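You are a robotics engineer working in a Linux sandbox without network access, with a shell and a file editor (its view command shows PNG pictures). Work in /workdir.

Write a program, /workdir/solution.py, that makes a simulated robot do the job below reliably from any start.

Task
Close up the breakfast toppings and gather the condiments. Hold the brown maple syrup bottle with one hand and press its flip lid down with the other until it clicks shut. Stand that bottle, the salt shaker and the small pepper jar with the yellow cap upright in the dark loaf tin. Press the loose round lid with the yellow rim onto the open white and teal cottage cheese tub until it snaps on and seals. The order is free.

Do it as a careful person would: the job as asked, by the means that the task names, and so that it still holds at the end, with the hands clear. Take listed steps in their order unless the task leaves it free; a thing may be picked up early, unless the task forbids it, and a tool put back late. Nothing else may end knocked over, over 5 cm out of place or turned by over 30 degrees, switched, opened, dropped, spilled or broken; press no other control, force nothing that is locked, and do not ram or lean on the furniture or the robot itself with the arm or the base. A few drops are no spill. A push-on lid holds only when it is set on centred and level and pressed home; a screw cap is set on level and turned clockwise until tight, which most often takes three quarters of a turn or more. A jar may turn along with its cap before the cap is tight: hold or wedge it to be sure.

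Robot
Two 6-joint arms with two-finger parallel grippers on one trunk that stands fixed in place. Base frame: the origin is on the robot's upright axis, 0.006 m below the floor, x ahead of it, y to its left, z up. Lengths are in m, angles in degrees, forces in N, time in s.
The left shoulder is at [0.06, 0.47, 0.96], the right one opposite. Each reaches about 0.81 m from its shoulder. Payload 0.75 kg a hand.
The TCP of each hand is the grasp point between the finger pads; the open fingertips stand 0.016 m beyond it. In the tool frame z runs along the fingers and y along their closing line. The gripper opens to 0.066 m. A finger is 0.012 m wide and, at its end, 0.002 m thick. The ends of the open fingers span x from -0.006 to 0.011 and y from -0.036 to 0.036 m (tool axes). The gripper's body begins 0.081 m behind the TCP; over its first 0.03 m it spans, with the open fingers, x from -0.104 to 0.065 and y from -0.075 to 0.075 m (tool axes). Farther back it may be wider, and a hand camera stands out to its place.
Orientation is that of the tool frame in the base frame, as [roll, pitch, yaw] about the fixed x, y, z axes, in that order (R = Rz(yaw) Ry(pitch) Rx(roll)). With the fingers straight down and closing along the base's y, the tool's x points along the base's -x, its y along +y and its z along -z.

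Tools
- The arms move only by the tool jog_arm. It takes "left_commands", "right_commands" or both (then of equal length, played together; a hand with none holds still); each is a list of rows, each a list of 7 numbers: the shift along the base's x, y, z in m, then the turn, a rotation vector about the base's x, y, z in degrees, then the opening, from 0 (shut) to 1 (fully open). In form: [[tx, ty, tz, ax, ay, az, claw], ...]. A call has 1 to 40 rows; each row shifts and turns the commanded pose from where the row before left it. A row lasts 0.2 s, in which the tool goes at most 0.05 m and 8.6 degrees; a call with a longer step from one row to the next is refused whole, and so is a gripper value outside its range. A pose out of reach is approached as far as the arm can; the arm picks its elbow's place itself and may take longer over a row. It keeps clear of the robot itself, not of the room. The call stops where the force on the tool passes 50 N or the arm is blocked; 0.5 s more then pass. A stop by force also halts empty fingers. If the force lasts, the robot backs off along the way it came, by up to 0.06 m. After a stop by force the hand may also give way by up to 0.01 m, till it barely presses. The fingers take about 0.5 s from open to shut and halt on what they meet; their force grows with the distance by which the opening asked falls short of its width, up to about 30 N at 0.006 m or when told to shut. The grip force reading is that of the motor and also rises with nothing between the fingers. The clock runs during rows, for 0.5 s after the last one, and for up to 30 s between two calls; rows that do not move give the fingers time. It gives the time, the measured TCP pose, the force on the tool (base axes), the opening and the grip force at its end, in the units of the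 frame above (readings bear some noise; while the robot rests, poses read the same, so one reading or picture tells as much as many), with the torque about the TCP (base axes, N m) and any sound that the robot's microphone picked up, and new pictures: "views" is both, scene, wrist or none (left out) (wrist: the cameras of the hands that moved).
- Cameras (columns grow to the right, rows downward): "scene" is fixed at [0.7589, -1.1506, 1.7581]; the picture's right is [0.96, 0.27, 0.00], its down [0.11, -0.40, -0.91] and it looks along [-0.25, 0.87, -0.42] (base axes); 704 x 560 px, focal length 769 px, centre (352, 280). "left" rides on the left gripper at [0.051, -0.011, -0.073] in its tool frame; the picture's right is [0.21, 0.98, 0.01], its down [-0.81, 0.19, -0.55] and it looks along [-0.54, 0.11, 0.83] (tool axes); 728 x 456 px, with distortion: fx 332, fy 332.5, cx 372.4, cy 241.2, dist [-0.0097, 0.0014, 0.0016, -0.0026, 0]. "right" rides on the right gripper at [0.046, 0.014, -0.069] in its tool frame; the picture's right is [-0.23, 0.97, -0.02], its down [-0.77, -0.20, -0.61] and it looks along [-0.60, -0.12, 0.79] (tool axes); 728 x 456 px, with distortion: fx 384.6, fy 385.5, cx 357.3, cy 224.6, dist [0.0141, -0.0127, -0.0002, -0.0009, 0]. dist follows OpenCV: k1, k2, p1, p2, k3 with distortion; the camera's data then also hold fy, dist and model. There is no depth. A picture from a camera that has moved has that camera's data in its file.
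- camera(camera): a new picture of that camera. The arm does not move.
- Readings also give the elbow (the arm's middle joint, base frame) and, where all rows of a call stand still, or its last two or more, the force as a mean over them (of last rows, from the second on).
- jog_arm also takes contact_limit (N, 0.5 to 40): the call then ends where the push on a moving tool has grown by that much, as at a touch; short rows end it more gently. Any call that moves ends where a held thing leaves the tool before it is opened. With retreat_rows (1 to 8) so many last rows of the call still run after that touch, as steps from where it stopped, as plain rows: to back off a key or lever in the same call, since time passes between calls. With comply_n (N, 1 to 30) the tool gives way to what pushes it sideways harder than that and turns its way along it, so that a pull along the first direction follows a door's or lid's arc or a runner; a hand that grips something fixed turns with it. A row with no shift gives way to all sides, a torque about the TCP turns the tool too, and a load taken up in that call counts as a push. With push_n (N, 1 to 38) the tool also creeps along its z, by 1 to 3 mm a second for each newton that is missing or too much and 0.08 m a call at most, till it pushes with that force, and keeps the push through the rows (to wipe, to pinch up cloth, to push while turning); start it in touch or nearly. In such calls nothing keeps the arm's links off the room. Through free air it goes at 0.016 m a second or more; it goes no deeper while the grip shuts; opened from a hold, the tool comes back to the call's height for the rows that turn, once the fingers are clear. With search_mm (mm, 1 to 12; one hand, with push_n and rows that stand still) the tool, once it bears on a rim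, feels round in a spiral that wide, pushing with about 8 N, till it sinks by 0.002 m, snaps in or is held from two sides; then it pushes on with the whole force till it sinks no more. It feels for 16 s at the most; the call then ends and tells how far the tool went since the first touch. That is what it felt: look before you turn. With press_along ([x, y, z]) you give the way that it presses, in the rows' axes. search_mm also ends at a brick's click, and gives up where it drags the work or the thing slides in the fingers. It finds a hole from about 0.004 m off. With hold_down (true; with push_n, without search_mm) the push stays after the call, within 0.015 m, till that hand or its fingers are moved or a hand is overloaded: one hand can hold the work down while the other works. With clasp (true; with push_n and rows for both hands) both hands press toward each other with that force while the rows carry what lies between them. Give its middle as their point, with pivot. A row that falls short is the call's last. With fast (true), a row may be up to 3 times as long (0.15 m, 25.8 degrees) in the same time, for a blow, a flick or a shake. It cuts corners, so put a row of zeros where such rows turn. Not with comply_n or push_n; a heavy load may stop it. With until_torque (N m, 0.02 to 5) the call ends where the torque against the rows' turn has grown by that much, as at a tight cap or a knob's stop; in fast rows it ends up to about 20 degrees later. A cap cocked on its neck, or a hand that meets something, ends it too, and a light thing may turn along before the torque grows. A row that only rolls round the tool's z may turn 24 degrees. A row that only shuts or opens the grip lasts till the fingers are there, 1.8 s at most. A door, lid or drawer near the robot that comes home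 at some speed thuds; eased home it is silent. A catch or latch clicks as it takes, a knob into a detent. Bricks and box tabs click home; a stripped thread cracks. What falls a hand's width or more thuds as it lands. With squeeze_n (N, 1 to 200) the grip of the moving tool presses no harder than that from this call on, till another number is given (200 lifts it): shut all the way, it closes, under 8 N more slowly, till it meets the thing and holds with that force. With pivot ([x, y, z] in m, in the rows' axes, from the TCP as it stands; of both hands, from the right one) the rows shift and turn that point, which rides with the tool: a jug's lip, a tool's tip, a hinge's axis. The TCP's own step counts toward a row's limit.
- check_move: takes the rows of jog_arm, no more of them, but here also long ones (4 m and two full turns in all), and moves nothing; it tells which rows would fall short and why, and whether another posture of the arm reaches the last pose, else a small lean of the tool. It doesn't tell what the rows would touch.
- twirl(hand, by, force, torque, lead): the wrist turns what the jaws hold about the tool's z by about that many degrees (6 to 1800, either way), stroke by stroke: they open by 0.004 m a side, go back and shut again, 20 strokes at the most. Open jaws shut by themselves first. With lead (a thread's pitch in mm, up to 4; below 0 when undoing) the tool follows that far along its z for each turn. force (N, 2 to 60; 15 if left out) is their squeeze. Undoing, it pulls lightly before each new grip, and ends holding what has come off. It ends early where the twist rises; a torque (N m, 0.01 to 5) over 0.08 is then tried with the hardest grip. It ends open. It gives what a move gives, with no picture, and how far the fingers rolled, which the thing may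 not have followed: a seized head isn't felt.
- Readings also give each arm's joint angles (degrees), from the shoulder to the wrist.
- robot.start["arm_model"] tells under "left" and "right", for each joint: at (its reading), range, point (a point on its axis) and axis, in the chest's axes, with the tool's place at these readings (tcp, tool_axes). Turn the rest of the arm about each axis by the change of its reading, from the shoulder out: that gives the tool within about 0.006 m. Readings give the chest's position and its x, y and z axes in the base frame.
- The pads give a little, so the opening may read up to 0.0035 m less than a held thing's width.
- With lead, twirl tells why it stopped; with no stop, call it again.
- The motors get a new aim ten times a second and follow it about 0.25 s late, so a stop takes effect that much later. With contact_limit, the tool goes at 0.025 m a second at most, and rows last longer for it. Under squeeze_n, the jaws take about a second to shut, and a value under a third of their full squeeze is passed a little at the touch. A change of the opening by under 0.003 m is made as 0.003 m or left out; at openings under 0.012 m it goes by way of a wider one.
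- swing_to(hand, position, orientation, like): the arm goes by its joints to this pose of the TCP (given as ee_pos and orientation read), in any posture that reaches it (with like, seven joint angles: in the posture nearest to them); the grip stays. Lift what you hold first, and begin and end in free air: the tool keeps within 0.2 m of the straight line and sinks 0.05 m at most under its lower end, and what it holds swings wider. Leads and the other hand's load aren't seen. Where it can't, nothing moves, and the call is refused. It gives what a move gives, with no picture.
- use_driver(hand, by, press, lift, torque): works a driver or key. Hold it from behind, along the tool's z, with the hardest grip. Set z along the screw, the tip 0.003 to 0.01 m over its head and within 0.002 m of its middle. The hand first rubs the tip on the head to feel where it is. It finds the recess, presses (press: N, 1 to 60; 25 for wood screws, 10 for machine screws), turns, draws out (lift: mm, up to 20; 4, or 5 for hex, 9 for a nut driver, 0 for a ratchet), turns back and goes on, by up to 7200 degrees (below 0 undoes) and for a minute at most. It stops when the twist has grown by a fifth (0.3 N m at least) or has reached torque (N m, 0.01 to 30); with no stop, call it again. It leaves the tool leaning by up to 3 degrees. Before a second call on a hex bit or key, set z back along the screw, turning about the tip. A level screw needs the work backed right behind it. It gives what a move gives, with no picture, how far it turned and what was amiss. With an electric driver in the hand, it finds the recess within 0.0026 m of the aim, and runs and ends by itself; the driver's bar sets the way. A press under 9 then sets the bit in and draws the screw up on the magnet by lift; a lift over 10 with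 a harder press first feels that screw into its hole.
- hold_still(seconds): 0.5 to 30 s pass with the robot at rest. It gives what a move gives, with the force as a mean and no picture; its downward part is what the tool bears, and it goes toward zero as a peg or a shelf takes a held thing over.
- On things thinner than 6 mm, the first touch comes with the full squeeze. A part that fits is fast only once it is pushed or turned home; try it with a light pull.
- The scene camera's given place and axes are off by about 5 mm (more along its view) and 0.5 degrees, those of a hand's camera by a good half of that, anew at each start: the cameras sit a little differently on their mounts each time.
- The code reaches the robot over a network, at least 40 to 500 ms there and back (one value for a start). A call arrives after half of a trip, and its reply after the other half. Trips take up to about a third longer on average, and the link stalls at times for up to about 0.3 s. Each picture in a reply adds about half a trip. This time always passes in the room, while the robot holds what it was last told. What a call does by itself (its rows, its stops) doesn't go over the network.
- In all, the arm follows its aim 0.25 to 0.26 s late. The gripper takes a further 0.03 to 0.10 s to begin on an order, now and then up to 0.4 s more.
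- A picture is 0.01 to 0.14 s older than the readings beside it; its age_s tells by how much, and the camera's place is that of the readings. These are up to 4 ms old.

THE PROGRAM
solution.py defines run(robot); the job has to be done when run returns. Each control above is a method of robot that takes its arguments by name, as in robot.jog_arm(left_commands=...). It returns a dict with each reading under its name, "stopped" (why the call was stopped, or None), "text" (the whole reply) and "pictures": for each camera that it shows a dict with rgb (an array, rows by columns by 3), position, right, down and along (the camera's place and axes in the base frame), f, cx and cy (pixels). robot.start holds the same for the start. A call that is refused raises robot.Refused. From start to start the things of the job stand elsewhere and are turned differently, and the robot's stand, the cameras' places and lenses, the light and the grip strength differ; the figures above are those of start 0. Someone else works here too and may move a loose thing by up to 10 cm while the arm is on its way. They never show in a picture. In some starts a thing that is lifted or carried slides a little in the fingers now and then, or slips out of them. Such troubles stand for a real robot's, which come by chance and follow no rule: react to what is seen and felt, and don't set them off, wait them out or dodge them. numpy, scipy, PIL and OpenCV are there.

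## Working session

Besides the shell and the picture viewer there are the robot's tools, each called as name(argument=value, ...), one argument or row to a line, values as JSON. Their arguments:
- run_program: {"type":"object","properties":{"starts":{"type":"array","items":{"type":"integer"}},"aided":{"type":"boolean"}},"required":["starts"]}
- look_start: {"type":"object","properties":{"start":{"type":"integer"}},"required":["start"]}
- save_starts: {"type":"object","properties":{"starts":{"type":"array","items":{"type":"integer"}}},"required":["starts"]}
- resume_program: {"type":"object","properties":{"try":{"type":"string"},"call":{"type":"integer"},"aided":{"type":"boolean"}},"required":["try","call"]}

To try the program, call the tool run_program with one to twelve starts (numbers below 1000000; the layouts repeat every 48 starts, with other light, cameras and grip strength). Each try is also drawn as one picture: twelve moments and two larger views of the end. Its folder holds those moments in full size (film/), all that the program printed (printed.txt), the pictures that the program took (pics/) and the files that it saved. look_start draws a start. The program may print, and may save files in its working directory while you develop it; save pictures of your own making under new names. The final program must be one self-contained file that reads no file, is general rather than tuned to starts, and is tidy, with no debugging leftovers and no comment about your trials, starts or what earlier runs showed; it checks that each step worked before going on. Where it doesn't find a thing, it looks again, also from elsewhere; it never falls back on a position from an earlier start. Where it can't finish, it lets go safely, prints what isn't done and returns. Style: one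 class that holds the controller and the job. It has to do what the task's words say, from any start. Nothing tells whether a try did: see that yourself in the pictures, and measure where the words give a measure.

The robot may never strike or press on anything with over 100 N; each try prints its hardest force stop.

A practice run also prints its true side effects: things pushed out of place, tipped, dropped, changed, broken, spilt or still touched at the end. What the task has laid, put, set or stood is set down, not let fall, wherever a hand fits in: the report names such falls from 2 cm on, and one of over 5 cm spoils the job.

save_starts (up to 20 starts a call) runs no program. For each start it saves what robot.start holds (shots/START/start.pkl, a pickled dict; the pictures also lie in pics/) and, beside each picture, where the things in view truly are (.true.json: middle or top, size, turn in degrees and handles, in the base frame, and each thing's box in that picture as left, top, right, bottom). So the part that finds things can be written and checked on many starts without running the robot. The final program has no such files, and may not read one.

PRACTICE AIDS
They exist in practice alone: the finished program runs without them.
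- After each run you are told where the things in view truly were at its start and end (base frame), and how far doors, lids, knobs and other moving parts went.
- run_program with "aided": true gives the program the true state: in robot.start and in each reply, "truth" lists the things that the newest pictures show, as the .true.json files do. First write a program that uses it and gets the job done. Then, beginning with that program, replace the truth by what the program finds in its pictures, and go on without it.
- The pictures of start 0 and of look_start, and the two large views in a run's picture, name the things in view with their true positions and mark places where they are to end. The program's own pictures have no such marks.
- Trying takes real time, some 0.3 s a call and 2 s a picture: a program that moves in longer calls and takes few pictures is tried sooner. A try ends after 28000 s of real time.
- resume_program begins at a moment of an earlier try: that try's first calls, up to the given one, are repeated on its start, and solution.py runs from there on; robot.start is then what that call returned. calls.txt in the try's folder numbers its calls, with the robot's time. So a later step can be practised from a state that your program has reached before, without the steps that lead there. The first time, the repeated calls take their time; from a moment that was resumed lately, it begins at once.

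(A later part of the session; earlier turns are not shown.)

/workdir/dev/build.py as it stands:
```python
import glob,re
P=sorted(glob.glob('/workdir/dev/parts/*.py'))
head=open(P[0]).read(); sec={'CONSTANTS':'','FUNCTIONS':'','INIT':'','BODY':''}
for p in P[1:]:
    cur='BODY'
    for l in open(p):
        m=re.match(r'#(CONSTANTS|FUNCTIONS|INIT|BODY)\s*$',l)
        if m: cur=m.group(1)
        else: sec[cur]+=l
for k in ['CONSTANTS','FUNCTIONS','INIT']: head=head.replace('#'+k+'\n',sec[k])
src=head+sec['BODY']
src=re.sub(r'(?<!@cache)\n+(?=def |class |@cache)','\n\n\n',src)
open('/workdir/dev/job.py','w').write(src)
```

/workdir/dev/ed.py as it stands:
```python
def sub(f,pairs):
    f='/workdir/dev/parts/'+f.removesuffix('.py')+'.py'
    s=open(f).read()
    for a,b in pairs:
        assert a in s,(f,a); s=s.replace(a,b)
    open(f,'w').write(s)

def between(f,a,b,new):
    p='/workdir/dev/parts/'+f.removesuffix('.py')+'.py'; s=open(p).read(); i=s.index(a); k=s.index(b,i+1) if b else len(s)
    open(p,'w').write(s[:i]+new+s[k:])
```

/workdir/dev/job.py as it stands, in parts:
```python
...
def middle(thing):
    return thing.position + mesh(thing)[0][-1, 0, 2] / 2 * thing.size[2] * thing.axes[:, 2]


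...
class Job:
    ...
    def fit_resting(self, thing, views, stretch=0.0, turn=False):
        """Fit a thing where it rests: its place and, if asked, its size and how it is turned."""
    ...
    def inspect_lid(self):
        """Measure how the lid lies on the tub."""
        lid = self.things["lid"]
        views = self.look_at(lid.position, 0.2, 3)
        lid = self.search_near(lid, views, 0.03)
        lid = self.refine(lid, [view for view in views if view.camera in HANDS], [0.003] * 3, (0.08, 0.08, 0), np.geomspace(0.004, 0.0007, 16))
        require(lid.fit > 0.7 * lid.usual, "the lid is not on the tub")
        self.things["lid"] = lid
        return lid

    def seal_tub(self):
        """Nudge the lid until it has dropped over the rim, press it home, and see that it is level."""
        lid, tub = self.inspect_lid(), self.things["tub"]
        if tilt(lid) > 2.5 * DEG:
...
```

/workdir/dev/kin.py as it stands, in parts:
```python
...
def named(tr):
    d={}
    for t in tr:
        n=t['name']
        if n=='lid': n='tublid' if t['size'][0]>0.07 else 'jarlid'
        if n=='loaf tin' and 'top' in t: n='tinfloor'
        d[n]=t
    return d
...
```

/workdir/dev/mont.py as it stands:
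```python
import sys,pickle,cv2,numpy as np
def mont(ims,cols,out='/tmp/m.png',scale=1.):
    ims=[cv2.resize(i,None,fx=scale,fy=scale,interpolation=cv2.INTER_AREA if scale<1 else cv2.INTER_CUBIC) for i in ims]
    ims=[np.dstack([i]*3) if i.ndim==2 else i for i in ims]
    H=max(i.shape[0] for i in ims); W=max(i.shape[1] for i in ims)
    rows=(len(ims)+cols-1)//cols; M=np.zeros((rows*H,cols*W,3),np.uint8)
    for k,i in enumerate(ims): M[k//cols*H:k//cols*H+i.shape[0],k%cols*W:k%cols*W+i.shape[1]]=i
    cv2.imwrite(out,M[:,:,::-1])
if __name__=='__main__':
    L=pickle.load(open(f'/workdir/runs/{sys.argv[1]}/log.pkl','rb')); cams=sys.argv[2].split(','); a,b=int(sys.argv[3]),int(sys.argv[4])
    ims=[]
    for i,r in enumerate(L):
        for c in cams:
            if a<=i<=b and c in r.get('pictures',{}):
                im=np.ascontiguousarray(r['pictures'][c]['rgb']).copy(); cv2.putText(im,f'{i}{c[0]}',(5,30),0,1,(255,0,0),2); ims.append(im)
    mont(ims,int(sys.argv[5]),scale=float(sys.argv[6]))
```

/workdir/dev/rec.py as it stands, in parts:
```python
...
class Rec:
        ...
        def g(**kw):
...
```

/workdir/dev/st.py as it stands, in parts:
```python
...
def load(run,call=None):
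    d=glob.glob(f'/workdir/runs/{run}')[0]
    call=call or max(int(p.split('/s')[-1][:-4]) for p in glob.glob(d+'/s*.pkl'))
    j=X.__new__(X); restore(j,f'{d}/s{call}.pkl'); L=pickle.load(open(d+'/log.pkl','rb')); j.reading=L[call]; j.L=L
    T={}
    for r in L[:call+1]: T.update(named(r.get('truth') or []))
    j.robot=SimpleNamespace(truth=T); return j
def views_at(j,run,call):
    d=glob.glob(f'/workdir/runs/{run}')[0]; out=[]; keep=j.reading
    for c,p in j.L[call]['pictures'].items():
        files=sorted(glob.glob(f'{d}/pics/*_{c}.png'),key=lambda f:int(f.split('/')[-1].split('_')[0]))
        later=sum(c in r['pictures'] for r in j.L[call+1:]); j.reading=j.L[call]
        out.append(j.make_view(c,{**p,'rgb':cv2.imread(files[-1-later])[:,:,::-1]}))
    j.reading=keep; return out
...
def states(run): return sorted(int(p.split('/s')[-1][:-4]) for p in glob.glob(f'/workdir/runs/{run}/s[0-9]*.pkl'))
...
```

```bash
cd /workdir/dev; awk '/CONFIRM tub/{f=1} f' ../runs/062_start28/dev.txt | grep -v "^STATE\|look_at\|take_pic\|hover\|CONFIRM lid\|set_fingers" | cut -c1-190 | head -110
```

```text
CONFIRM tub [ 0.6265 -0.139   0.9139] yaw0 tilt0.0 fit0.53/0.53 s9.2 shift [-0.1 -0.   0. ]
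  #163 431.3 lower_lid/take_steps/line r6 [0.6011, -0.151, 1.0729] F[0.8, 2.7, 6.2] w0.0069 33.5  
      TRUE tublid [0.638, -0.14, 1.054] by [  0.  -1. -28.] tilt 28 yaw -127.0 
  #164 432.7 lower_lid/take_steps/line r4 [0.5956, -0.1524, 1.0603] F[16.5, 16.1, -0.5] w0.0108 0.0  
      TRUE tublid [0.638, -0.14, 1.042] by [  0.   0. -12.] tilt 24 yaw -127.0 
  #165 434.0 take_steps/line/settle r3 [0.5942, -0.1508, 1.0651] F[11.5, 8.9, -2.5] w0.0108 0.0  
      TRUE tublid [0.636, -0.14, 1.045] by [-2.  0.  3.] tilt 27 yaw -128.0 
  #166 435.4 lower_lid/take_steps/line r4 [0.5895, -0.1533, 1.0544] F[15.7, 15.3, 0.1] w0.015 0.1  
      TRUE tublid [0.632, -0.141, 1.04] by [-4. -1. -5.] tilt 17 yaw -129.0 
  #167 436.9 lower_lid/take_steps/line r4 [0.5892, -0.1517, 1.051] F[0.2, 0.9, 5.4] w0.0219 0.0  
      TRUE tublid [0.632, -0.141, 1.037] by [ 0.  0. -3.] tilt 13 yaw -131.0 
  #168 438.1 take_steps/line/settle r3 [0.5887, -0.1501, 1.0458] F[2.3, 4.4, 4.3] w0.0219 0.1  
      TRUE tublid [0.631, -0.14, 1.034] by [-1.  1. -3.] tilt 9 yaw -132.0 
  #169 439.8 lower_lid/take_steps/line r5 [0.5833, -0.1496, 1.0446] F[0.1, -1.9, -7.6] w0.0258 0.1  
      TRUE dairy tub [0.621, -0.14, 0.972] by [-2.  0.  0.] tilt 0 yaw 145.0 
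      TRUE tublid [0.626, -0.141, 1.034] by [-5. -1.  0.] tilt 8 yaw -133.0 
  #170 441.1 take_steps/line/settle r3 [0.5845, -0.1513, 1.0484] F[2.4, 1.2, -6.0] w0.0258 0.1  
      TRUE tublid [0.627, -0.142, 1.035] by [ 1. -1.  1.] tilt 10 yaw -131.0 
  #171 442.3 take_steps/line/settle r3 [0.5822, -0.1504, 1.0486] F[0.7, -1.3, -6.6] w0.0258 0.0  
  #172 444.0 lower_lid/take_steps/line r5 [0.5747, -0.1476, 1.0467] F[-0.1, -0.3, -8.4] w0.0297 0.0  
      TRUE dairy tub [0.617, -0.14, 0.972] by [-4.  0.  0.] tilt 0 yaw 145.0 
      TRUE tublid [0.621, -0.14, 1.033] by [-5.  1. -2.] tilt 7 yaw -133.0 
  #173 445.2 take_steps/line/settle r3 [0.5747, -0.1485, 1.0475] F[1.2, 0.5, -7.1] w0.03 0.1  
  #174 447.1 lower_lid/take_steps/line r6 [0.5733, -0.1479, 1.0556] F[-15.6, -14.5, -6.4] w0.0378 0.1  
      TRUE dairy tub [0.615, -0.14, 0.972] by [-2.  0.  0.] tilt 0 yaw 145.0 
  #175 448.4 take_steps/line/settle r3 [0.5751, -0.1494, 1.0528] F[-1.2, 0.5, 3.8] w0.0378 0.1  
      TRUE tublid [0.622, -0.141, 1.033] by [ 1.  0. -2.] tilt 7 yaw -131.0 
  #176 449.6 take_steps/line/settle r3 [0.5736, -0.1481, 1.0508] F[-12.1, -10.6, -3.1] w0.0378 0.0  
  #177 451.6 lower_lid/take_steps/line r6 [0.5781, -0.1462, 1.0539] F[-12.0, -10.5, -4.7] w0.0477 0.1  
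  #178 452.8 take_steps/line/settle r3 [0.5776, -0.1459, 1.0534] F[-4.2, -2.9, -1.3] w0.0477 0.0  
  #179 454.3 lower_lid/take_steps/line r4 [0.5659, -0.1449, 1.053] F[-19.8, -17.4, -9.3] w0.0516 0.0  
STEP seal_tub []
INSPECT lid [ 0.6227 -0.1402  1.0282] yaw0 tilt6.2 fit0.79/0.81 s3.0 tub [ 0.6265 -0.139   0.9139] yaw0 tilt0.0 fit0.53/0.53 s9.2 rel [ -3.8  -1.2 114.3]
  #189 487.3 touch_lid/take_steps/line r12 [0.652, -0.2193, 1.0308] F[3.4, 1.3, 7.4] w0.0 23.1  
  #190 489.0 touch_lid/take_steps/line r5 [0.6446, -0.2035, 1.028] F[15.9, 5.8, 2.4] w0.0 23.1  
  #191 489.8 attempt/seal_tub/line r1 [0.6479, -0.2112, 1.0269] F[19.6, 9.8, 4.3] w0.0 23.1  
  #192 491.1 seal_tub/rise/line r3 [0.6493, -0.2106, 1.0619] F[-1.2, -0.3, -9.2] w0.0 22.5  
STEP seal_tub []
INSPECT lid [ 0.6222 -0.1403  1.0281] yaw0 tilt6.1 fit0.81/0.81 s3.0 tub [ 0.6265 -0.139   0.9139] yaw0 tilt0.0 fit0.53/0.53 s9.2 rel [ -4.2  -1.3 114.2]
  #202 516.0 touch_lid/take_steps/line r12 [0.6507, -0.2183, 1.026] F[-10.3, -4.4, -1.1] w0.0 24.1  
  #203 517.3 take_steps/line/settle r3 [0.6526, -0.217, 1.0283] F[2.7, 1.7, 5.8] w0.0 23.4  
  #204 519.0 touch_lid/take_steps/line r5 [0.6459, -0.2029, 1.0305] F[-2.2, -1.4, -7.6] w0.0 23.9  
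  #205 519.8 attempt/seal_tub/line r1 [0.6482, -0.211, 1.0289] F[18.3, 7.8, 0.0] w0.0 23.1  
  #206 521.1 seal_tub/rise/line r3 [0.6489, -0.2109, 1.0657] F[-0.4, 0.7, -8.5] w0.0 23.6  
STEP seal_tub []
INSPECT lid [ 0.6222 -0.1403  1.0277] yaw0 tilt5.9 fit0.81/0.81 s3.0 tub [ 0.6265 -0.139   0.9139] yaw0 tilt0.0 fit0.53/0.53 s9.2 rel [ -4.2  -1.3 113.9]
  #216 548.1 touch_lid/take_steps/line r8 [0.6474, -0.216, 1.0269] F[28.0, 10.9, 6.4] w0.0 25.9  
  #217 549.3 take_steps/line/settle r3 [0.649, -0.2139, 1.0328] F[0.5, -1.0, -7.1] w0.0 25.6  
  #218 551.0 touch_lid/take_steps/line r5 [0.6415, -0.1992, 1.031] F[27.5, 11.9, 5.4] w0.0 25.8  
      TRUE tublid [0.61, -0.14, 1.033] by [-11.   1.   0.] tilt 7 yaw -119.0 
  #219 551.8 attempt/seal_tub/line r1 [0.6433, -0.2077, 1.0303] F[25.7, 11.6, 5.9] w0.0 25.5  
  #220 553.1 seal_tub/rise/line r3 [0.6434, -0.2073, 1.0785] F[-26.5, -10.5, -11.1] w0.0 25.9  
STEP seal_tub []
INSPECT lid [ 0.6118 -0.139   1.0281] yaw-0 tilt6.8 fit0.81/0.81 s3.0 tub [ 0.6265 -0.139   0.9139] yaw0 tilt0.0 fit0.53/0.53 s9.2 rel [-14.7  -0.  114.2]
  #231 587.1 touch_lid/take_steps/line r9 [0.5368, -0.1561, 1.0297] F[24.2, 10.1, 5.2] w0.0 25.7  
  #232 588.4 take_steps/line/settle r3 [0.5381, -0.1553, 1.0333] F[-0.7, -0.7, -8.2] w0.0 25.7  
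  #233 590.0 touch_lid/take_steps/line r5 [0.5586, -0.1531, 1.0393] F[-22.8, -10.0, -8.7] w0.0 25.7  
      TRUE tublid [0.616, -0.14, 1.03] by [ 6.  0. -3.] tilt 0 yaw -120.0 
  #234 591.3 take_steps/line/settle r3 [0.5577, -0.1535, 1.0341] F[4.3, 2.1, 7.5] w0.0 25.8  
      TRUE tublid [0.616, -0.139, 1.032] by [0. 1. 2.] tilt 4 yaw -120.0 
  #235 592.1 attempt/seal_tub/line r1 [0.55, -0.158, 1.0275] F[24.5, 11.3, 7.0] w0.0 26.1  
      TRUE tublid [0.617, -0.139, 1.03] by [ 1.  0. -2.] tilt 0 yaw -119.0 
  #236 593.4 seal_tub/rise/line r3 [0.5496, -0.1569, 1.0736] F[-22.0, -11.9, -10.7] w0.0 25.8  
STEP seal_tub []
INSPECT lid [ 0.6185 -0.1382  1.025 ] yaw-0 tilt0.3 fit0.79/0.81 s3.0 tub [ 0.6265 -0.139   0.9139] yaw0 tilt0.0 fit0.53/0.53 s9.2 rel [ -8.    0.8 111.1]
  #246 623.8 touch_lid/take_steps/line r9 [0.6109, -0.1495, 1.0587] F[3.1, 2.0, 6.8] w0.0 25.9  
  #247 624.9 touch_lid/take_steps/line r2 [0.6095, -0.15, 1.0486] F[17.6, 11.9, 6.6] w0.0 25.9  
  #248 629.2 seal_tub/press/push r18 [0.6093, -0.1509, 1.0477] F[13.3, 9.4, 18.6] w0.0 26.0  
  #249 633.5 seal_tub/press/push r18 [0.612, -0.1493, 1.0456] F[16.3, 10.2, 30.5] w0.0 26.0  ['heard: snap']
  #250 636.5 seal_tub/press/push r12 [0.6102, -0.1501, 1.0459] F[-3.3, 0.7, 19.2] w0.0 26.0  
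  #251 640.8 seal_tub/press/push r18 [0.6071, -0.1514, 1.0464] F[-12.0, -6.5, 8.1] w0.0 26.0  
  #252 642.4 press/rise/line r5 [0.6035, -0.1532, 1.0544] F[-13.2, -7.8, -7.2] w0.0 26.2  
  #253 643.7 rise/line/settle r3 [0.6044, -0.1524, 1.0752] F[-6.0, -2.5, -8.6] w0.0 25.8  
  #254 645.1 rise/line/settle r3 [0.6101, -0.149, 1.087] F[-1.1, 0.5, -3.7] w0.0 26.0  
STEP seal_tub []
INSPECT lid [ 0.618  -0.1384  1.0239] yaw-0 tilt0.3 fit0.80/0.81 s3.0 tub [ 0.6265 -0.139   0.9139] yaw0 tilt0.0 fit0.53/0.53 s9.2 rel [ -8.5   0.6 110. ]
STEP review []
STEP park ['left']
  #268 699.7 attempt/park/go l24 [0.2879, 0.4553, 1.2334] F[1.2, -0.1, -8.7] w0.0657 0.0  
STEP park ['right']
```

```bash
cd /workdir/dev; export OMP_NUM_THREADS=1 OPENBLAS_NUM_THREADS=1; cat > tb.py <<'EOF'
from st import *
for d in sorted(glob.glob('/workdir/runs/06[12]*')):
    run=d.split('/')[-1]; T=open(f'{d}/dev.txt').read()
    cs=[int(c) for c in re.findall(rf'#(\d+) \S+ inspect_lid/look_at/take_pictures',T)][:3]
    if not cs: continue
    s=[c for c in states(run) if c<cs[0]][-1]; j=load(run,s); t=j.things['tub']
    V=[v for c in cs for v in views_at(j,run,c)]
    j.look_at=lambda *a:V; lid=Job.inspect_lid(j); TT={}
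    for r in j.L[:cs[-1]+1]: TT.update(named(r.get('truth') or []))
    rel=(np.array(TT['tublid']['centre'])-TT['dairy tub']['centre'])[:2]
    f=j.fit_resting(t,V); g=j.fit_resting(t,[v for v in V if v.camera!='scene'])
    e=lambda t:(((middle(lid)-t.position)[:2]-rel)*1e3).round()
    print(run,'true',(rel*1e3).round(),'stale',e(t),'refit',e(f),f'{f.fit/f.usual:.2f} s{f.sight:.1f}','hand',e(g),f'{g.fit/g.usual:.2f} s{g.sight:.1f}',flush=True)
EOF
python tb.py
```

```text
061_start17 true [3. 1.] stale [-10.  -3.] refit [-0. -1.] 0.87 s2.0 hand [-0. -0.] 1.00 s1.4
061_start18 true [1. 0.] stale [-9.  2.] refit [-1. -0.] 0.73 s1.1 hand [-1. -0.] 0.75 s0.8
061_start19 true [0. 0.] stale [-1.  0.] refit [-0.  0.] 0.62 s1.0 hand [-0.  1.] 0.74 s0.8
061_start21 true [1. 0.] stale [-0. -1.] refit [-0. -1.] 0.88 s1.6 hand [ 2. -1.] 0.75 s1.3
061_start23 true [ 0. -1.] stale [-4.  4.] refit [1. 4.] 0.62 s1.1 hand [3. 4.] 0.61 s0.5
061_start39 true [2. 1.] stale [-1. -0.] refit [0. 1.] 0.93 s1.9 hand [0. 1.] 1.04 s1.4
061_start8 true [4. 2.] stale [ 0. -2.] refit [ 0. -1.] 1.03 s2.4 hand [ 0. -1.] 1.07 s1.8
062_start20 true [ 3. -1.] stale [-11.   3.] refit [-1.  0.] 0.75 s1.1 hand [0. 1.] 0.74 s0.5
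062_start21 true [3. 0.] stale [ 0. -0.] refit [ 1. -1.] 0.97 s1.6 hand [ 1. -1.] 0.97 s1.2
062_start25 true [1. 0.] stale [-1. -1.] refit [ -5. -15.] 0.29 s1.0 hand [-2. -4.] 0.64 s0.4
062_start28 true [ 7. -1.] stale [-10.  -0.] refit [-1. -0.] 1.03 s2.3 hand [-1. -0.] 1.02 s1.7
062_start29 true [4. 1.] stale [-2.  1.] refit [-0.  0.] 0.82 s1.1 hand [-0.  0.] 0.85 s1.1
062_start30 true [0. 0.] stale [0. 0.] refit [5. 1.] 0.87 s1.6 hand [2. 5.] 0.80 s1.1
062_start31 true [5. 0.] stale [-7. -2.] refit [-1. -0.] 0.83 s2.3 hand [-1. -1.] 0.90 s1.8
062_start33 true [1. 1.] stale [0. 1.] refit [1. 0.] 0.83 s1.5 hand [1. 2.] 0.95 s0.9
062_start34 true [1. 1.] stale [-1. -0.] refit [2. 0.] 0.89 s1.4 hand [2. 0.] 0.91 s1.4
062_start35 true [ 4. -3.] stale [-2. -1.] refit [0. 1.] 0.91 s1.6 hand [0. 1.] 0.94 s1.6
062_start36 true [ 4. -1.] stale [-0.  1.] refit [-0.  0.] 1.01 s1.6 hand [-0.  0.] 1.22 s0.9
062_start38 true [0. 0.] stale [-0.  0.] refit [1. 1.] 0.92 s1.8 hand [1. 1.] 0.95 s1.3
```

```bash
cd /workdir/dev; export OMP_NUM_THREADS=1 OPENBLAS_NUM_THREADS=1; python - <<'EOF'
from ed import *
sub('80_lid',[('''        """Measure how the lid lies on the tub."""''','''        """Measure how the lid lies on the tub, which may have been dragged a little."""'''),
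('''        self.things["lid"] = lid
        return lid
''','''        self.things["lid"] = lid
        tub = self.fit_resting(self.things["tub"], views)
        if tub.fit > 0.65 * tub.usual:
            self.things["tub"] = tub
        return lid
''')])
EOF
python build.py
```

```text
(no output)
```

run_program(
  starts=[1000,1001,1002,1003,1004,1005,1006,1007,1020,1021,1022,1030],
  aided=true,
)

```text
start 1000: the program ran to its end; ended at 590 s after 232 calls; force stops 0; side effects: none; picture: runs/063_start1000/film.png
truly, at the start (base frame, m): maple flavor bottle middle [0.374, -0.044, 0.877], turned -84.0 degrees; maple flavor bottle flip lid middle [0.402, -0.041, 0.971], turned to 113.6 degrees (shut 0.0, open 150.0); loaf tin top [0.535, -0.035, 0.803], turned 87.0 degrees; spice jar middle [0.316, -0.127, 0.846], turned 17.0 degrees; salt shaker middle [0.412, 0.092, 0.839], turned 102.0 degrees; dairy tub middle [0.57, -0.324, 0.85], turned 47.0 degrees; lid middle [0.316, -0.127, 0.887], turned 17.0 degrees; loaf tin middle [0.535, -0.035, 0.832], turned 87.0 degrees; lid middle [0.356, -0.424, 0.804], turned -105.0 degrees
truly, at the end (base frame, m): maple flavor bottle middle [0.53, -0.102, 0.881], turned 11.0 degrees; maple flavor bottle flip lid middle [0.53, -0.102, 0.962], turned to -0.0 degrees (shut 0.0, open 150.0); spice jar middle [0.535, -0.042, 0.85], turned 84.0 degrees; salt shaker middle [0.541, 0.015, 0.843], turned 167.0 degrees; dairy tub middle [0.564, -0.316, 0.85], turned 48.0 degrees; rolling pin middle [0.443, 0.437, 0.825], turned -96.0 degrees
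truly, parts that move: maple flavor bottle flip lid turns from 0 (shut) to 150 (open) degrees: 113.6 at the start, -0 to 113.6 on the way, -0 at the end; island middle drawer slides from 0 (shut) to 373 (open) mm: 0 at the start, 0 to 0 on the way, 0 at the end; island left drawer slides from 0 (shut) to 373 (open) mm: 0 at the start, 0 to 0 on the way, 0 at the end; kitchen scale tare button slides from 0 (shut) to 2 (open) mm: -0 at the start, -0 to -0 on the way, -0 at the end
All done.

start 1001: the program ran to its end; ended at 712 s after 267 calls; force stops 0; side effects: none; picture: runs/063_start1001/film.png
truly, at the start (base frame, m): maple flavor bottle middle [0.298, 0.105, 0.971], turned 29.0 degrees; maple flavor bottle flip lid middle [0.279, 0.138, 1.066], turned to 147.4 degrees (shut 0.0, open 150.0); loaf tin top [0.578, 0.117, 0.89], turned 26.0 degrees; spice jar middle [0.302, -0.047, 0.937], turned -178.0 degrees; salt shaker middle [0.374, 0.224, 0.933], turned -22.0 degrees; dairy tub middle [0.584, -0.18, 0.942], turned 132.0 degrees; flour ramekin middle [0.327, -0.499, 0.909], turned -95.0 degrees; lid middle [0.302, -0.047, 0.983], turned -178.0 degrees; teaspoon middle [0.524, -0.539, 0.893], turned 8.0 degrees; pastry blender middle [0.378, -0.759, 0.9], turned -93.0 degrees; lid middle [0.34, -0.187, 0.891], turned -121.0 degrees; cereal bowl middle [0.616, -0.397, 0.919], turned -117.0 degrees; loaf tin middle [0.578, 0.117, 0.922], turned 26.0 degrees
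truly, at the end (base frame, m): maple flavor bottle middle [0.524, 0.094, 0.975], turned 66.0 degrees; maple flavor bottle flip lid middle [0.524, 0.094, 1.066], turned to -0.0 degrees (shut 0.0, open 150.0); spice jar middle [0.59, 0.106, 0.941], turned 154.0 degrees; salt shaker middle [0.641, 0.147, 0.937], turned 160.0 degrees; dairy tub middle [0.583, -0.179, 0.942], turned 133.0 degrees; flour ramekin middle [0.327, -0.499, 0.909], turned -95.0 degrees; rolling pin middle [0.373, 0.623, 0.916], turned -104.0 degrees; pastry blender middle [0.378, -0.759, 0.9], turned -93.0 degrees; teaspoon middle [0.524, -0.539, 0.893], turned 8.0 degrees
truly, parts that move: maple flavor bottle flip lid turns from 0 (shut) to 150 (open) degrees: 147.4 at the start, -0 to 147.4 on the way, -0 at the end; kitchen scale tare button slides from 0 (shut) to 2 (open) mm: -0 at the start, -0 to -0 on the way, -0 at the end; island middle drawer slides from 0 (shut) to 412 (open) mm: 0 at the start, 0 to 0 on the way, 0 at the end
Trouble: a move fell short: stopped in row 7 (left hand): the held thing left the tool; the commanded pose is now the measured one
All done.

start 1002: the program ran to its end; ended at 547 s after 224 calls; force stops 0; side effects: none; picture: runs/063_start1002/film.png
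truly, at the start (base frame, m): maple flavor bottle middle [0.318, 0.135, 0.981], turned 68.0 degrees; maple flavor bottle flip lid middle [0.284, 0.149, 1.079], turned to 137.2 degrees (shut 0.0, open 150.0); loaf tin top [0.567, 0.034, 0.9], turned -69.0 degrees; spice jar middle [0.344, -0.001, 0.947], turned -167.0 degrees; salt shaker middle [0.454, 0.267, 0.94], turned -103.0 degrees; dairy tub middle [0.435, -0.229, 0.952], turned -94.0 degrees; flour ramekin middle [0.348, -0.58, 0.919], turned -69.0 degrees; lid middle [0.323, -0.298, 0.901], turned -100.0 degrees; rolling pin middle [0.396, 0.66, 0.924], turned -72.0 degrees; teaspoon middle [0.568, -0.61, 0.903], turned -43.0 degrees; pastry blender middle [0.45, -0.784, 0.909], turned -90.0 degrees; biscuit ring middle [0.668, 0.434, 0.936], turned -42.0 degrees; cereal bowl middle [0.625, -0.288, 0.928], turned -145.0 degrees
truly, at the end (base frame, m): maple flavor bottle middle [0.545, 0.102, 0.985], turned -150.0 degrees; maple flavor bottle flip lid middle [0.545, 0.102, 1.076], turned to -0.0 degrees (shut 0.0, open 150.0); spice jar middle [0.571, 0.048, 0.951], turned 123.0 degrees; salt shaker middle [0.585, -0.011, 0.944], turned -92.0 degrees; dairy tub middle [0.433, -0.227, 0.952], turned -94.0 degrees; flour ramekin middle [0.348, -0.58, 0.919], turned -69.0 degrees; lid middle [0.433, -0.227, 1.007], turned -120.0 degrees
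truly, parts that move: maple flavor bottle flip lid turns from 0 (shut) to 150 (open) degrees: 137.2 at the start, 0 to 137.3 on the way, -0 at the end; island middle drawer slides from 0 (shut) to 412 (open) mm: 0 at the start, 0 to 0 on the way, 0 at the end; island left drawer slides from 0 (shut) to 412 (open) mm: -0 at the start, -0 to -0 on the way, -0 at the end; island right drawer slides from 0 (shut) to 412 (open) mm: 0 at the start, 0 to 0 on the way, 0 at the end
All done.

start 1003: the program ran to its end; ended at 653 s after 277 calls; force stops 0; side effects: none; picture: runs/063_start1003/film.png
truly, at the start (base frame, m): maple flavor bottle middle [0.332, 0.03, 0.886], turned -10.0 degrees; maple flavor bottle flip lid middle [0.338, 0.064, 0.974], turned to 144.2 degrees (shut 0.0, open 150.0); loaf tin top [0.54, 0.084, 0.811], turned 168.0 degrees; spice jar middle [0.439, -0.045, 0.855], turned -6.0 degrees; salt shaker middle [0.364, 0.273, 0.852], turned 86.0 degrees; dairy tub middle [0.506, -0.195, 0.859], turned -169.0 degrees; lid middle [0.439, -0.045, 0.897], turned -6.0 degrees; lid middle [0.384, -0.242, 0.812], turned -91.0 degrees; loaf tin middle [0.54, 0.084, 0.841], turned 168.0 degrees; flour ramekin middle [0.372, -0.49, 0.829], turned -42.0 degrees
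truly, at the end (base frame, m): maple flavor bottle middle [0.485, 0.101, 0.89], turned 48.0 degrees; maple flavor bottle flip lid middle [0.485, 0.101, 0.973], turned to -0.0 degrees (shut 0.0, open 150.0); spice jar middle [0.539, 0.086, 0.859], turned -3.0 degrees; salt shaker middle [0.606, 0.073, 0.855], turned 34.0 degrees; dairy tub middle [0.509, -0.194, 0.859], turned -169.0 degrees; flour ramekin middle [0.372, -0.49, 0.829], turned -42.0 degrees
truly, parts that move: maple flavor bottle flip lid turns from 0 (shut) to 150 (open) degrees: 144.2 at the start, 0 to 144.2 on the way, -0 at the end; island middle drawer slides from 0 (shut) to 378 (open) mm: 0 at the start, 0 to 0 on the way, 0 at the end
Trouble: the clasp was stopped
All done.

start 1004: the program ran to its end; ended at 594 s after 213 calls; force stops 0; side effects: none; picture: runs/063_start1004/film.png
truly, at the start (base frame, m): maple flavor bottle middle [0.466, 0.132, 0.902], turned 153.0 degrees; maple flavor bottle flip lid middle [0.453, 0.106, 0.998], turned to 115.2 degrees (shut 0.0, open 150.0); spice jar middle [0.359, 0.099, 0.87], turned 136.0 degrees; salt shaker middle [0.443, -0.004, 0.862], turned -42.0 degrees; dairy tub middle [0.48, -0.132, 0.875], turned -39.0 degrees; lid middle [0.359, 0.099, 0.913], turned 136.0 degrees; lid middle [0.372, -0.207, 0.827], turned -93.0 degrees
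truly, at the end (base frame, m): maple flavor bottle middle [0.593, 0.083, 0.906], turned -177.0 degrees; maple flavor bottle flip lid middle [0.593, 0.083, 0.99], turned to -0.0 degrees (shut 0.0, open 150.0); loaf tin top [0.617, 0.135, 0.827], turned -116.0 degrees; spice jar middle [0.647, 0.188, 0.874], turned 75.0 degrees; salt shaker middle [0.617, 0.133, 0.866], turned -79.0 degrees; dairy tub middle [0.475, -0.13, 0.875], turned -37.0 degrees; rolling pin middle [0.424, 0.521, 0.849], turned -65.0 degrees; flour ramekin middle [0.39, -0.575, 0.845], turned -153.0 degrees
truly, parts that move: maple flavor bottle flip lid turns from 0 (shut) to 150 (open) degrees: 115.2 at the start, -0 to 115.2 on the way, -0 at the end; island middle drawer slides from 0 (shut) to 382 (open) mm: 0 at the start, 0 to 0 on the way, 0 at the end
All done.

start 1005: the program ran to its end; ended at 597 s after 204 calls; force stops 0; side effects: none; picture: runs/063_start1005/film.png
truly, at the start (base frame, m): maple flavor bottle middle [0.341, 0.095, 0.882], turned 145.0 degrees; maple flavor bottle flip lid middle [0.324, 0.072, 0.977], turned to 115.8 degrees (shut 0.0, open 150.0); loaf tin top [0.579, 0.119, 0.808], turned 37.0 degrees; spice jar middle [0.363, 0.001, 0.851], turned 99.0 degrees; salt shaker middle [0.429, 0.328, 0.843], turned -70.0 degrees; dairy tub middle [0.511, -0.158, 0.855], turned -103.0 degrees; lid middle [0.363, 0.001, 0.893], turned 99.0 degrees; lid middle [0.373, -0.209, 0.808], turned -94.0 degrees; loaf tin middle [0.579, 0.119, 0.837], turned 37.0 degrees; cereal bowl middle [0.539, -0.314, 0.838], turned -54.0 degrees
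truly, at the end (base frame, m): maple flavor bottle middle [0.53, 0.081, 0.886], turned 137.0 degrees; maple flavor bottle flip lid middle [0.53, 0.081, 0.969], turned to -0.0 degrees (shut 0.0, open 150.0); loaf tin top [0.579, 0.119, 0.808], turned 37.0 degrees; spice jar middle [0.578, 0.118, 0.855], turned 96.0 degrees; salt shaker middle [0.627, 0.158, 0.847], turned 27.0 degrees; dairy tub middle [0.51, -0.157, 0.855], turned -103.0 degrees; flour ramekin middle [0.317, -0.494, 0.826], turned -75.0 degrees
truly, parts that move: maple flavor bottle flip lid turns from 0 (shut) to 150 (open) degrees: 115.8 at the start, -0 to 115.8 on the way, -0 at the end; island middle drawer slides from 0 (shut) to 377 (open) mm: 0 at the start, 0 to 0 on the way, 0 at the end
All done.

start 1006: the program ran to its end; ended at 504 s after 203 calls; force stops 0; side effects: the hand isn't clear of yoghurt/cap; picture: runs/063_start1006/film.png
truly, at the start (base frame, m): maple flavor bottle middle [0.328, 0.316, 0.897], turned 144.0 degrees; maple flavor bottle flip lid middle [0.31, 0.291, 0.99], turned to 124.9 degrees (shut 0.0, open 150.0); spice jar middle [0.325, -0.002, 0.866], turned -112.0 degrees; salt shaker middle [0.315, -0.085, 0.859], turned 30.0 degrees; dairy tub middle [0.393, -0.267, 0.87], turned 73.0 degrees; lid middle [0.325, -0.002, 0.908], turned -112.0 degrees; lid middle [0.29, -0.183, 0.823], turned -106.0 degrees; loaf tin middle [0.506, 0.051, 0.852], turned 131.0 degrees; cereal bowl middle [0.552, -0.289, 0.849], turned -72.0 degrees
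truly, at the end (base frame, m): maple flavor bottle middle [0.474, 0.086, 0.901], turned -168.0 degrees; maple flavor bottle flip lid middle [0.474, 0.086, 0.984], turned to -0.0 degrees (shut 0.0, open 150.0); loaf tin top [0.506, 0.051, 0.822], turned 131.0 degrees; spice jar middle [0.508, 0.051, 0.87], turned -162.0 degrees; salt shaker middle [0.543, -0.001, 0.863], turned -60.0 degrees; dairy tub middle [0.393, -0.267, 0.87], turned 73.0 degrees; lid middle [0.279, -0.085, 0.823], turned -106.0 degrees; loaf tin middle [0.506, 0.051, 0.852], turned 131.0 degrees; island middle drawer middle [0.475, 0.018, 0.687], slid to 0.0 (shut 0.0, open 0.378); lid middle [0.508, 0.051, 0.912], turned -162.0 degrees; cereal bowl middle [0.552, -0.289, 0.849], turned -72.0 degrees; rolling pin middle [0.371, 0.602, 0.844], turned -80.0 degrees; flour ramekin middle [0.354, -0.512, 0.84], turned -48.0 degrees
truly, parts that move: maple flavor bottle flip lid turns from 0 (shut) to 150 (open) degrees: 124.9 at the start, -0 to 124.9 on the way, -0 at the end; island middle drawer slides from 0 (shut) to 378 (open) mm: 0 at the start, 0 to 0 on the way, 0 at the end; island left drawer slides from 0 (shut) to 378 (open) mm: 0 at the start, 0 to 0 on the way, 0 at the end; island right drawer slides from 0 (shut) to 378 (open) mm: 0 at the start, 0 to 0 on the way, 0 at the end
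Trouble: a move fell short: out of reach
Trouble: a move fell short: out of reach
Trouble: a move fell short: out of reach
gave up (dev)

start 1007: the program ran to its end; ended at 507 s after 187 calls; force stops 0; side effects: none; picture: runs/063_start1007/film.png
truly, at the start (base frame, m): maple flavor bottle middle [0.3, 0.192, 0.999], turned -71.0 degrees; maple flavor bottle flip lid middle [0.334, 0.203, 1.101], turned to 129.2 degrees (shut 0.0, open 150.0); spice jar middle [0.382, 0.317, 0.964], turned 44.0 degrees; salt shaker middle [0.291, 0.044, 0.96], turned 173.0 degrees; dairy tub middle [0.474, -0.179, 0.969], turned -86.0 degrees; lid middle [0.382, 0.317, 1.011], turned 44.0 degrees; flour ramekin middle [0.443, -0.585, 0.935], turned -65.0 degrees; rolling pin middle [0.301, 0.704, 0.941], turned -84.0 degrees; cereal bowl middle [0.577, -0.331, 0.948], turned -93.0 degrees; lid middle [0.342, -0.173, 0.916], turned -128.0 degrees; teaspoon middle [0.568, -0.566, 0.918], turned -64.0 degrees; biscuit ring middle [0.625, 0.498, 0.954], turned -11.0 degrees; pastry blender middle [0.49, -0.747, 0.926], turned -86.0 degrees
truly, at the end (base frame, m): maple flavor bottle middle [0.515, 0.006, 1.003], turned -66.0 degrees; maple flavor bottle flip lid middle [0.514, 0.006, 1.095], turned to -0.0 degrees (shut 0.0, open 150.0); loaf tin top [0.573, 0.049, 0.915], turned -147.0 degrees; spice jar middle [0.571, 0.051, 0.968], turned 77.0 degrees; salt shaker middle [0.633, 0.087, 0.964], turned 127.0 degrees; dairy tub middle [0.474, -0.179, 0.969], turned -86.0 degrees; flour ramekin middle [0.443, -0.585, 0.935], turned -65.0 degrees; rolling pin middle [0.301, 0.704, 0.941], turned -84.0 degrees; lid middle [0.474, -0.179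, 1.025], turned -151.0 degrees; cereal bowl middle [0.577, -0.331, 0.948], turned -93.0 degrees
truly, parts that move: maple flavor bottle flip lid turns from 0 (shut) to 150 (open) degrees: 129.2 at the start, -0 to 129.2 on the way, -0 at the end; island middle drawer slides from 0 (shut) to 421 (open) mm: 0 at the start, 0 to 0 on the way, 0 at the end; island left drawer slides from 0 (shut) to 421 (open) mm: 0 at the start, 0 to 0 on the way, 0 at the end; island right drawer slides from 0 (shut) to 421 (open) mm: 0 at the start, 0 to 0 on the way, 0 at the end
All done.

start 1020: the program ran to its end; ended at 613 s after 256 calls; force stops 0; side effects: none; picture: runs/063_start1020/film.png
truly, at the start (base frame, m): maple flavor bottle middle [0.275, -0.017, 0.884], turned -113.0 degrees; maple flavor bottle flip lid middle [0.306, -0.03, 0.973], turned to 141.5 degrees (shut 0.0, open 150.0); loaf tin top [0.501, -0.002, 0.809], turned 97.0 degrees; spice jar middle [0.367, 0.167, 0.853], turned 16.0 degrees; salt shaker middle [0.276, -0.144, 0.846], turned 26.0 degrees; dairy tub middle [0.46, -0.202, 0.857], turned 152.0 degrees; lid middle [0.367, 0.167, 0.895], turned 16.0 degrees; lid middle [0.355, -0.245, 0.81], turned -47.0 degrees; loaf tin middle [0.501, -0.002, 0.838], turned 97.0 degrees
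truly, at the end (base frame, m): maple flavor bottle middle [0.514, -0.064, 0.888], turned -163.0 degrees; maple flavor bottle flip lid middle [0.514, -0.063, 0.971], turned to -0.0 degrees (shut 0.0, open 150.0); spice jar middle [0.503, -0.012, 0.856], turned 53.0 degrees; salt shaker middle [0.499, 0.041, 0.85], turned -76.0 degrees; dairy tub middle [0.461, -0.201, 0.857], turned 152.0 degrees; flour ramekin middle [0.301, -0.532, 0.827], turned -38.0 degrees
truly, parts that move: maple flavor bottle flip lid turns from 0 (shut) to 150 (open) degrees: 141.5 at the start, -0 to 141.5 on the way, -0 at the end; island middle drawer slides from 0 (shut) to 378 (open) mm: 0 at the start, 0 to 0 on the way, 0 at the end; island right drawer slides from 0 (shut) to 378 (open) mm: 0 at the start, 0 to 0 on the way, 0 at the end
Trouble: a move is out of reach
All done.

start 1021: the program ran to its end; ended at 619 s after 265 calls; force stops 0; side effects: yoghurt/cap is still touched; picture: runs/063_start1021/film.png
truly, at the start (base frame, m): maple flavor bottle middle [0.294, 0.184, 0.869], turned 65.0 degrees; maple flavor bottle flip lid middle [0.263, 0.198, 0.956], turned to 142.1 degrees (shut 0.0, open 150.0); loaf tin top [0.487, 0.174, 0.796], turned -37.0 degrees; spice jar middle [0.393, 0.363, 0.838], turned 119.0 degrees; salt shaker middle [0.243, -0.048, 0.834], turned -157.0 degrees; dairy tub middle [0.42, -0.169, 0.843], turned 94.0 degrees; lid middle [0.393, 0.363, 0.879], turned 119.0 degrees; loaf tin middle [0.487, 0.174, 0.824], turned -37.0 degrees; flour ramekin middle [0.394, -0.407, 0.813], turned -32.0 degrees; pastry blender middle [0.38, -0.613, 0.804], turned -89.0 degrees; teaspoon middle [0.523, -0.413, 0.799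], turned -24.0 degrees
truly, at the end (base frame, m): maple flavor bottle middle [0.449, 0.204, 0.873], turned -155.0 degrees; maple flavor bottle flip lid middle [0.448, 0.204, 0.954], turned to -0.0 degrees (shut 0.0, open 150.0); loaf tin top [0.487, 0.174, 0.796], turned -37.0 degrees; spice jar middle [0.489, 0.172, 0.842], turned -178.0 degrees; salt shaker middle [0.536, 0.136, 0.837], turned -173.0 degrees; dairy tub middle [0.438, -0.231, 0.843], turned 92.0 degrees; lid middle [0.165, -0.121, 0.837], turned -21.0 degrees; flour ramekin middle [0.394, -0.407, 0.813], turned -32.0 degrees; cereal bowl middle [0.583, -0.201, 0.821], turned -68.0 degrees; loaf tin middle [0.487, 0.174, 0.824], turned -37.0 degrees; lid middle [0.489, 0.172, 0.883], turned -178.0 degrees
truly, parts that move: maple flavor bottle flip lid turns from 0 (shut) to 150 (open) degrees: 142.1 at the start, -0 to 142.1 on the way, -0 at the end; island middle drawer slides from 0 (shut) to 370 (open) mm: 0 at the start, 0 to 0 on the way, 0 at the end
Trouble: the clasp was stopped
Trouble: the clasped lid did not get to its goal
Trouble: the clasp was stopped
gave up (dev)

start 1022: the program ran to its end; ended at 542 s after 219 calls; force stops 0; side effects: none; picture: runs/063_start1022/film.png
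truly, at the start (base frame, m): maple flavor bottle middle [0.416, 0.189, 0.871], turned -25.0 degrees; maple flavor bottle flip lid middle [0.429, 0.216, 0.961], turned to 125.7 degrees (shut 0.0, open 150.0); loaf tin top [0.57, 0.095, 0.798], turned 73.0 degrees; spice jar middle [0.303, 0.03, 0.841], turned -48.0 degrees; salt shaker middle [0.4, 0.393, 0.832], turned 0.0 degrees; dairy tub middle [0.486, -0.112, 0.845], turned 84.0 degrees; lid middle [0.303, 0.03, 0.882], turned -48.0 degrees; lid middle [0.341, -0.1, 0.799], turned -137.0 degrees; loaf tin middle [0.57, 0.095, 0.827], turned 73.0 degrees; biscuit ring middle [0.627, 0.471, 0.83], turned -67.0 degrees; cereal bowl middle [0.601, -0.193, 0.824], turned -88.0 degrees; flour ramekin middle [0.352, -0.38, 0.816], turned -43.0 degrees
truly, at the end (base frame, m): maple flavor bottle middle [0.588, 0.152, 0.875], turned 173.0 degrees; maple flavor bottle flip lid middle [0.588, 0.152, 0.956], turned to -0.0 degrees (shut 0.0, open 150.0); loaf tin top [0.57, 0.095, 0.798], turned 73.0 degrees; spice jar middle [0.573, 0.096, 0.844], turned 28.0 degrees; salt shaker middle [0.555, 0.035, 0.836], turned 53.0 degrees; dairy tub middle [0.484, -0.11, 0.845], turned 85.0 degrees; flour ramekin middle [0.352, -0.38, 0.816], turned -43.0 degrees
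truly, parts that move: maple flavor bottle flip lid turns from 0 (shut) to 150 (open) degrees: 125.7 at the start, -0 to 125.7 on the way, -0 at the end; island middle drawer slides from 0 (shut) to 369 (open) mm: 0 at the start, 0 to 0 on the way, 0 at the end
All done.

start 1030: the program ran to its end; ended at 662 s after 240 calls; force stops 0; side effects: none; picture: runs/063_start1030/film.png
truly, at the start (base frame, m): maple flavor bottle middle [0.238, 0.138, 0.882], turned 48.0 degrees; maple flavor bottle flip lid middle [0.212, 0.162, 0.968], turned to 149.7 degrees (shut 0.0, open 150.0); loaf tin top [0.545, 0.273, 0.807], turned 61.0 degrees; spice jar middle [0.285, -0.019, 0.85], turned 147.0 degrees; salt shaker middle [0.298, 0.321, 0.843], turned -17.0 degrees; dairy tub middle [0.422, -0.045, 0.855], turned 130.0 degrees; flour ramekin middle [0.305, -0.491, 0.825], turned -143.0 degrees; lid middle [0.285, -0.019, 0.892], turned 147.0 degrees; loaf tin middle [0.545, 0.273, 0.836], turned 61.0 degrees; pastry blender middle [0.361, -0.664, 0.815], turned -90.0 degrees; teaspoon middle [0.494, -0.412, 0.81], turned -5.0 degrees; rolling pin middle [0.314, 0.617, 0.829], turned -54.0 degrees
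truly, at the end (base frame, m): maple flavor bottle middle [0.522, 0.228, 0.885], turned 121.0 degrees; maple flavor bottle flip lid middle [0.522, 0.228, 0.968], turned to -0.0 degrees (shut 0.0, open 150.0); loaf tin top [0.545, 0.273, 0.807], turned 61.0 degrees; spice jar middle [0.544, 0.272, 0.854], turned -172.0 degrees; salt shaker middle [0.577, 0.328, 0.847], turned -36.0 degrees; dairy tub middle [0.421, -0.041, 0.855], turned 131.0 degrees; flour ramekin middle [0.305, -0.491, 0.825], turned -143.0 degrees; rolling pin middle [0.314, 0.617, 0.829], turned -54.0 degrees
truly, parts that move: maple flavor bottle flip lid turns from 0 (shut) to 150 (open) degrees: 149.7 at the start, -0 to 149.7 on the way, -0 at the end
Trouble: something was moved
Trouble: something was moved
All done.
```

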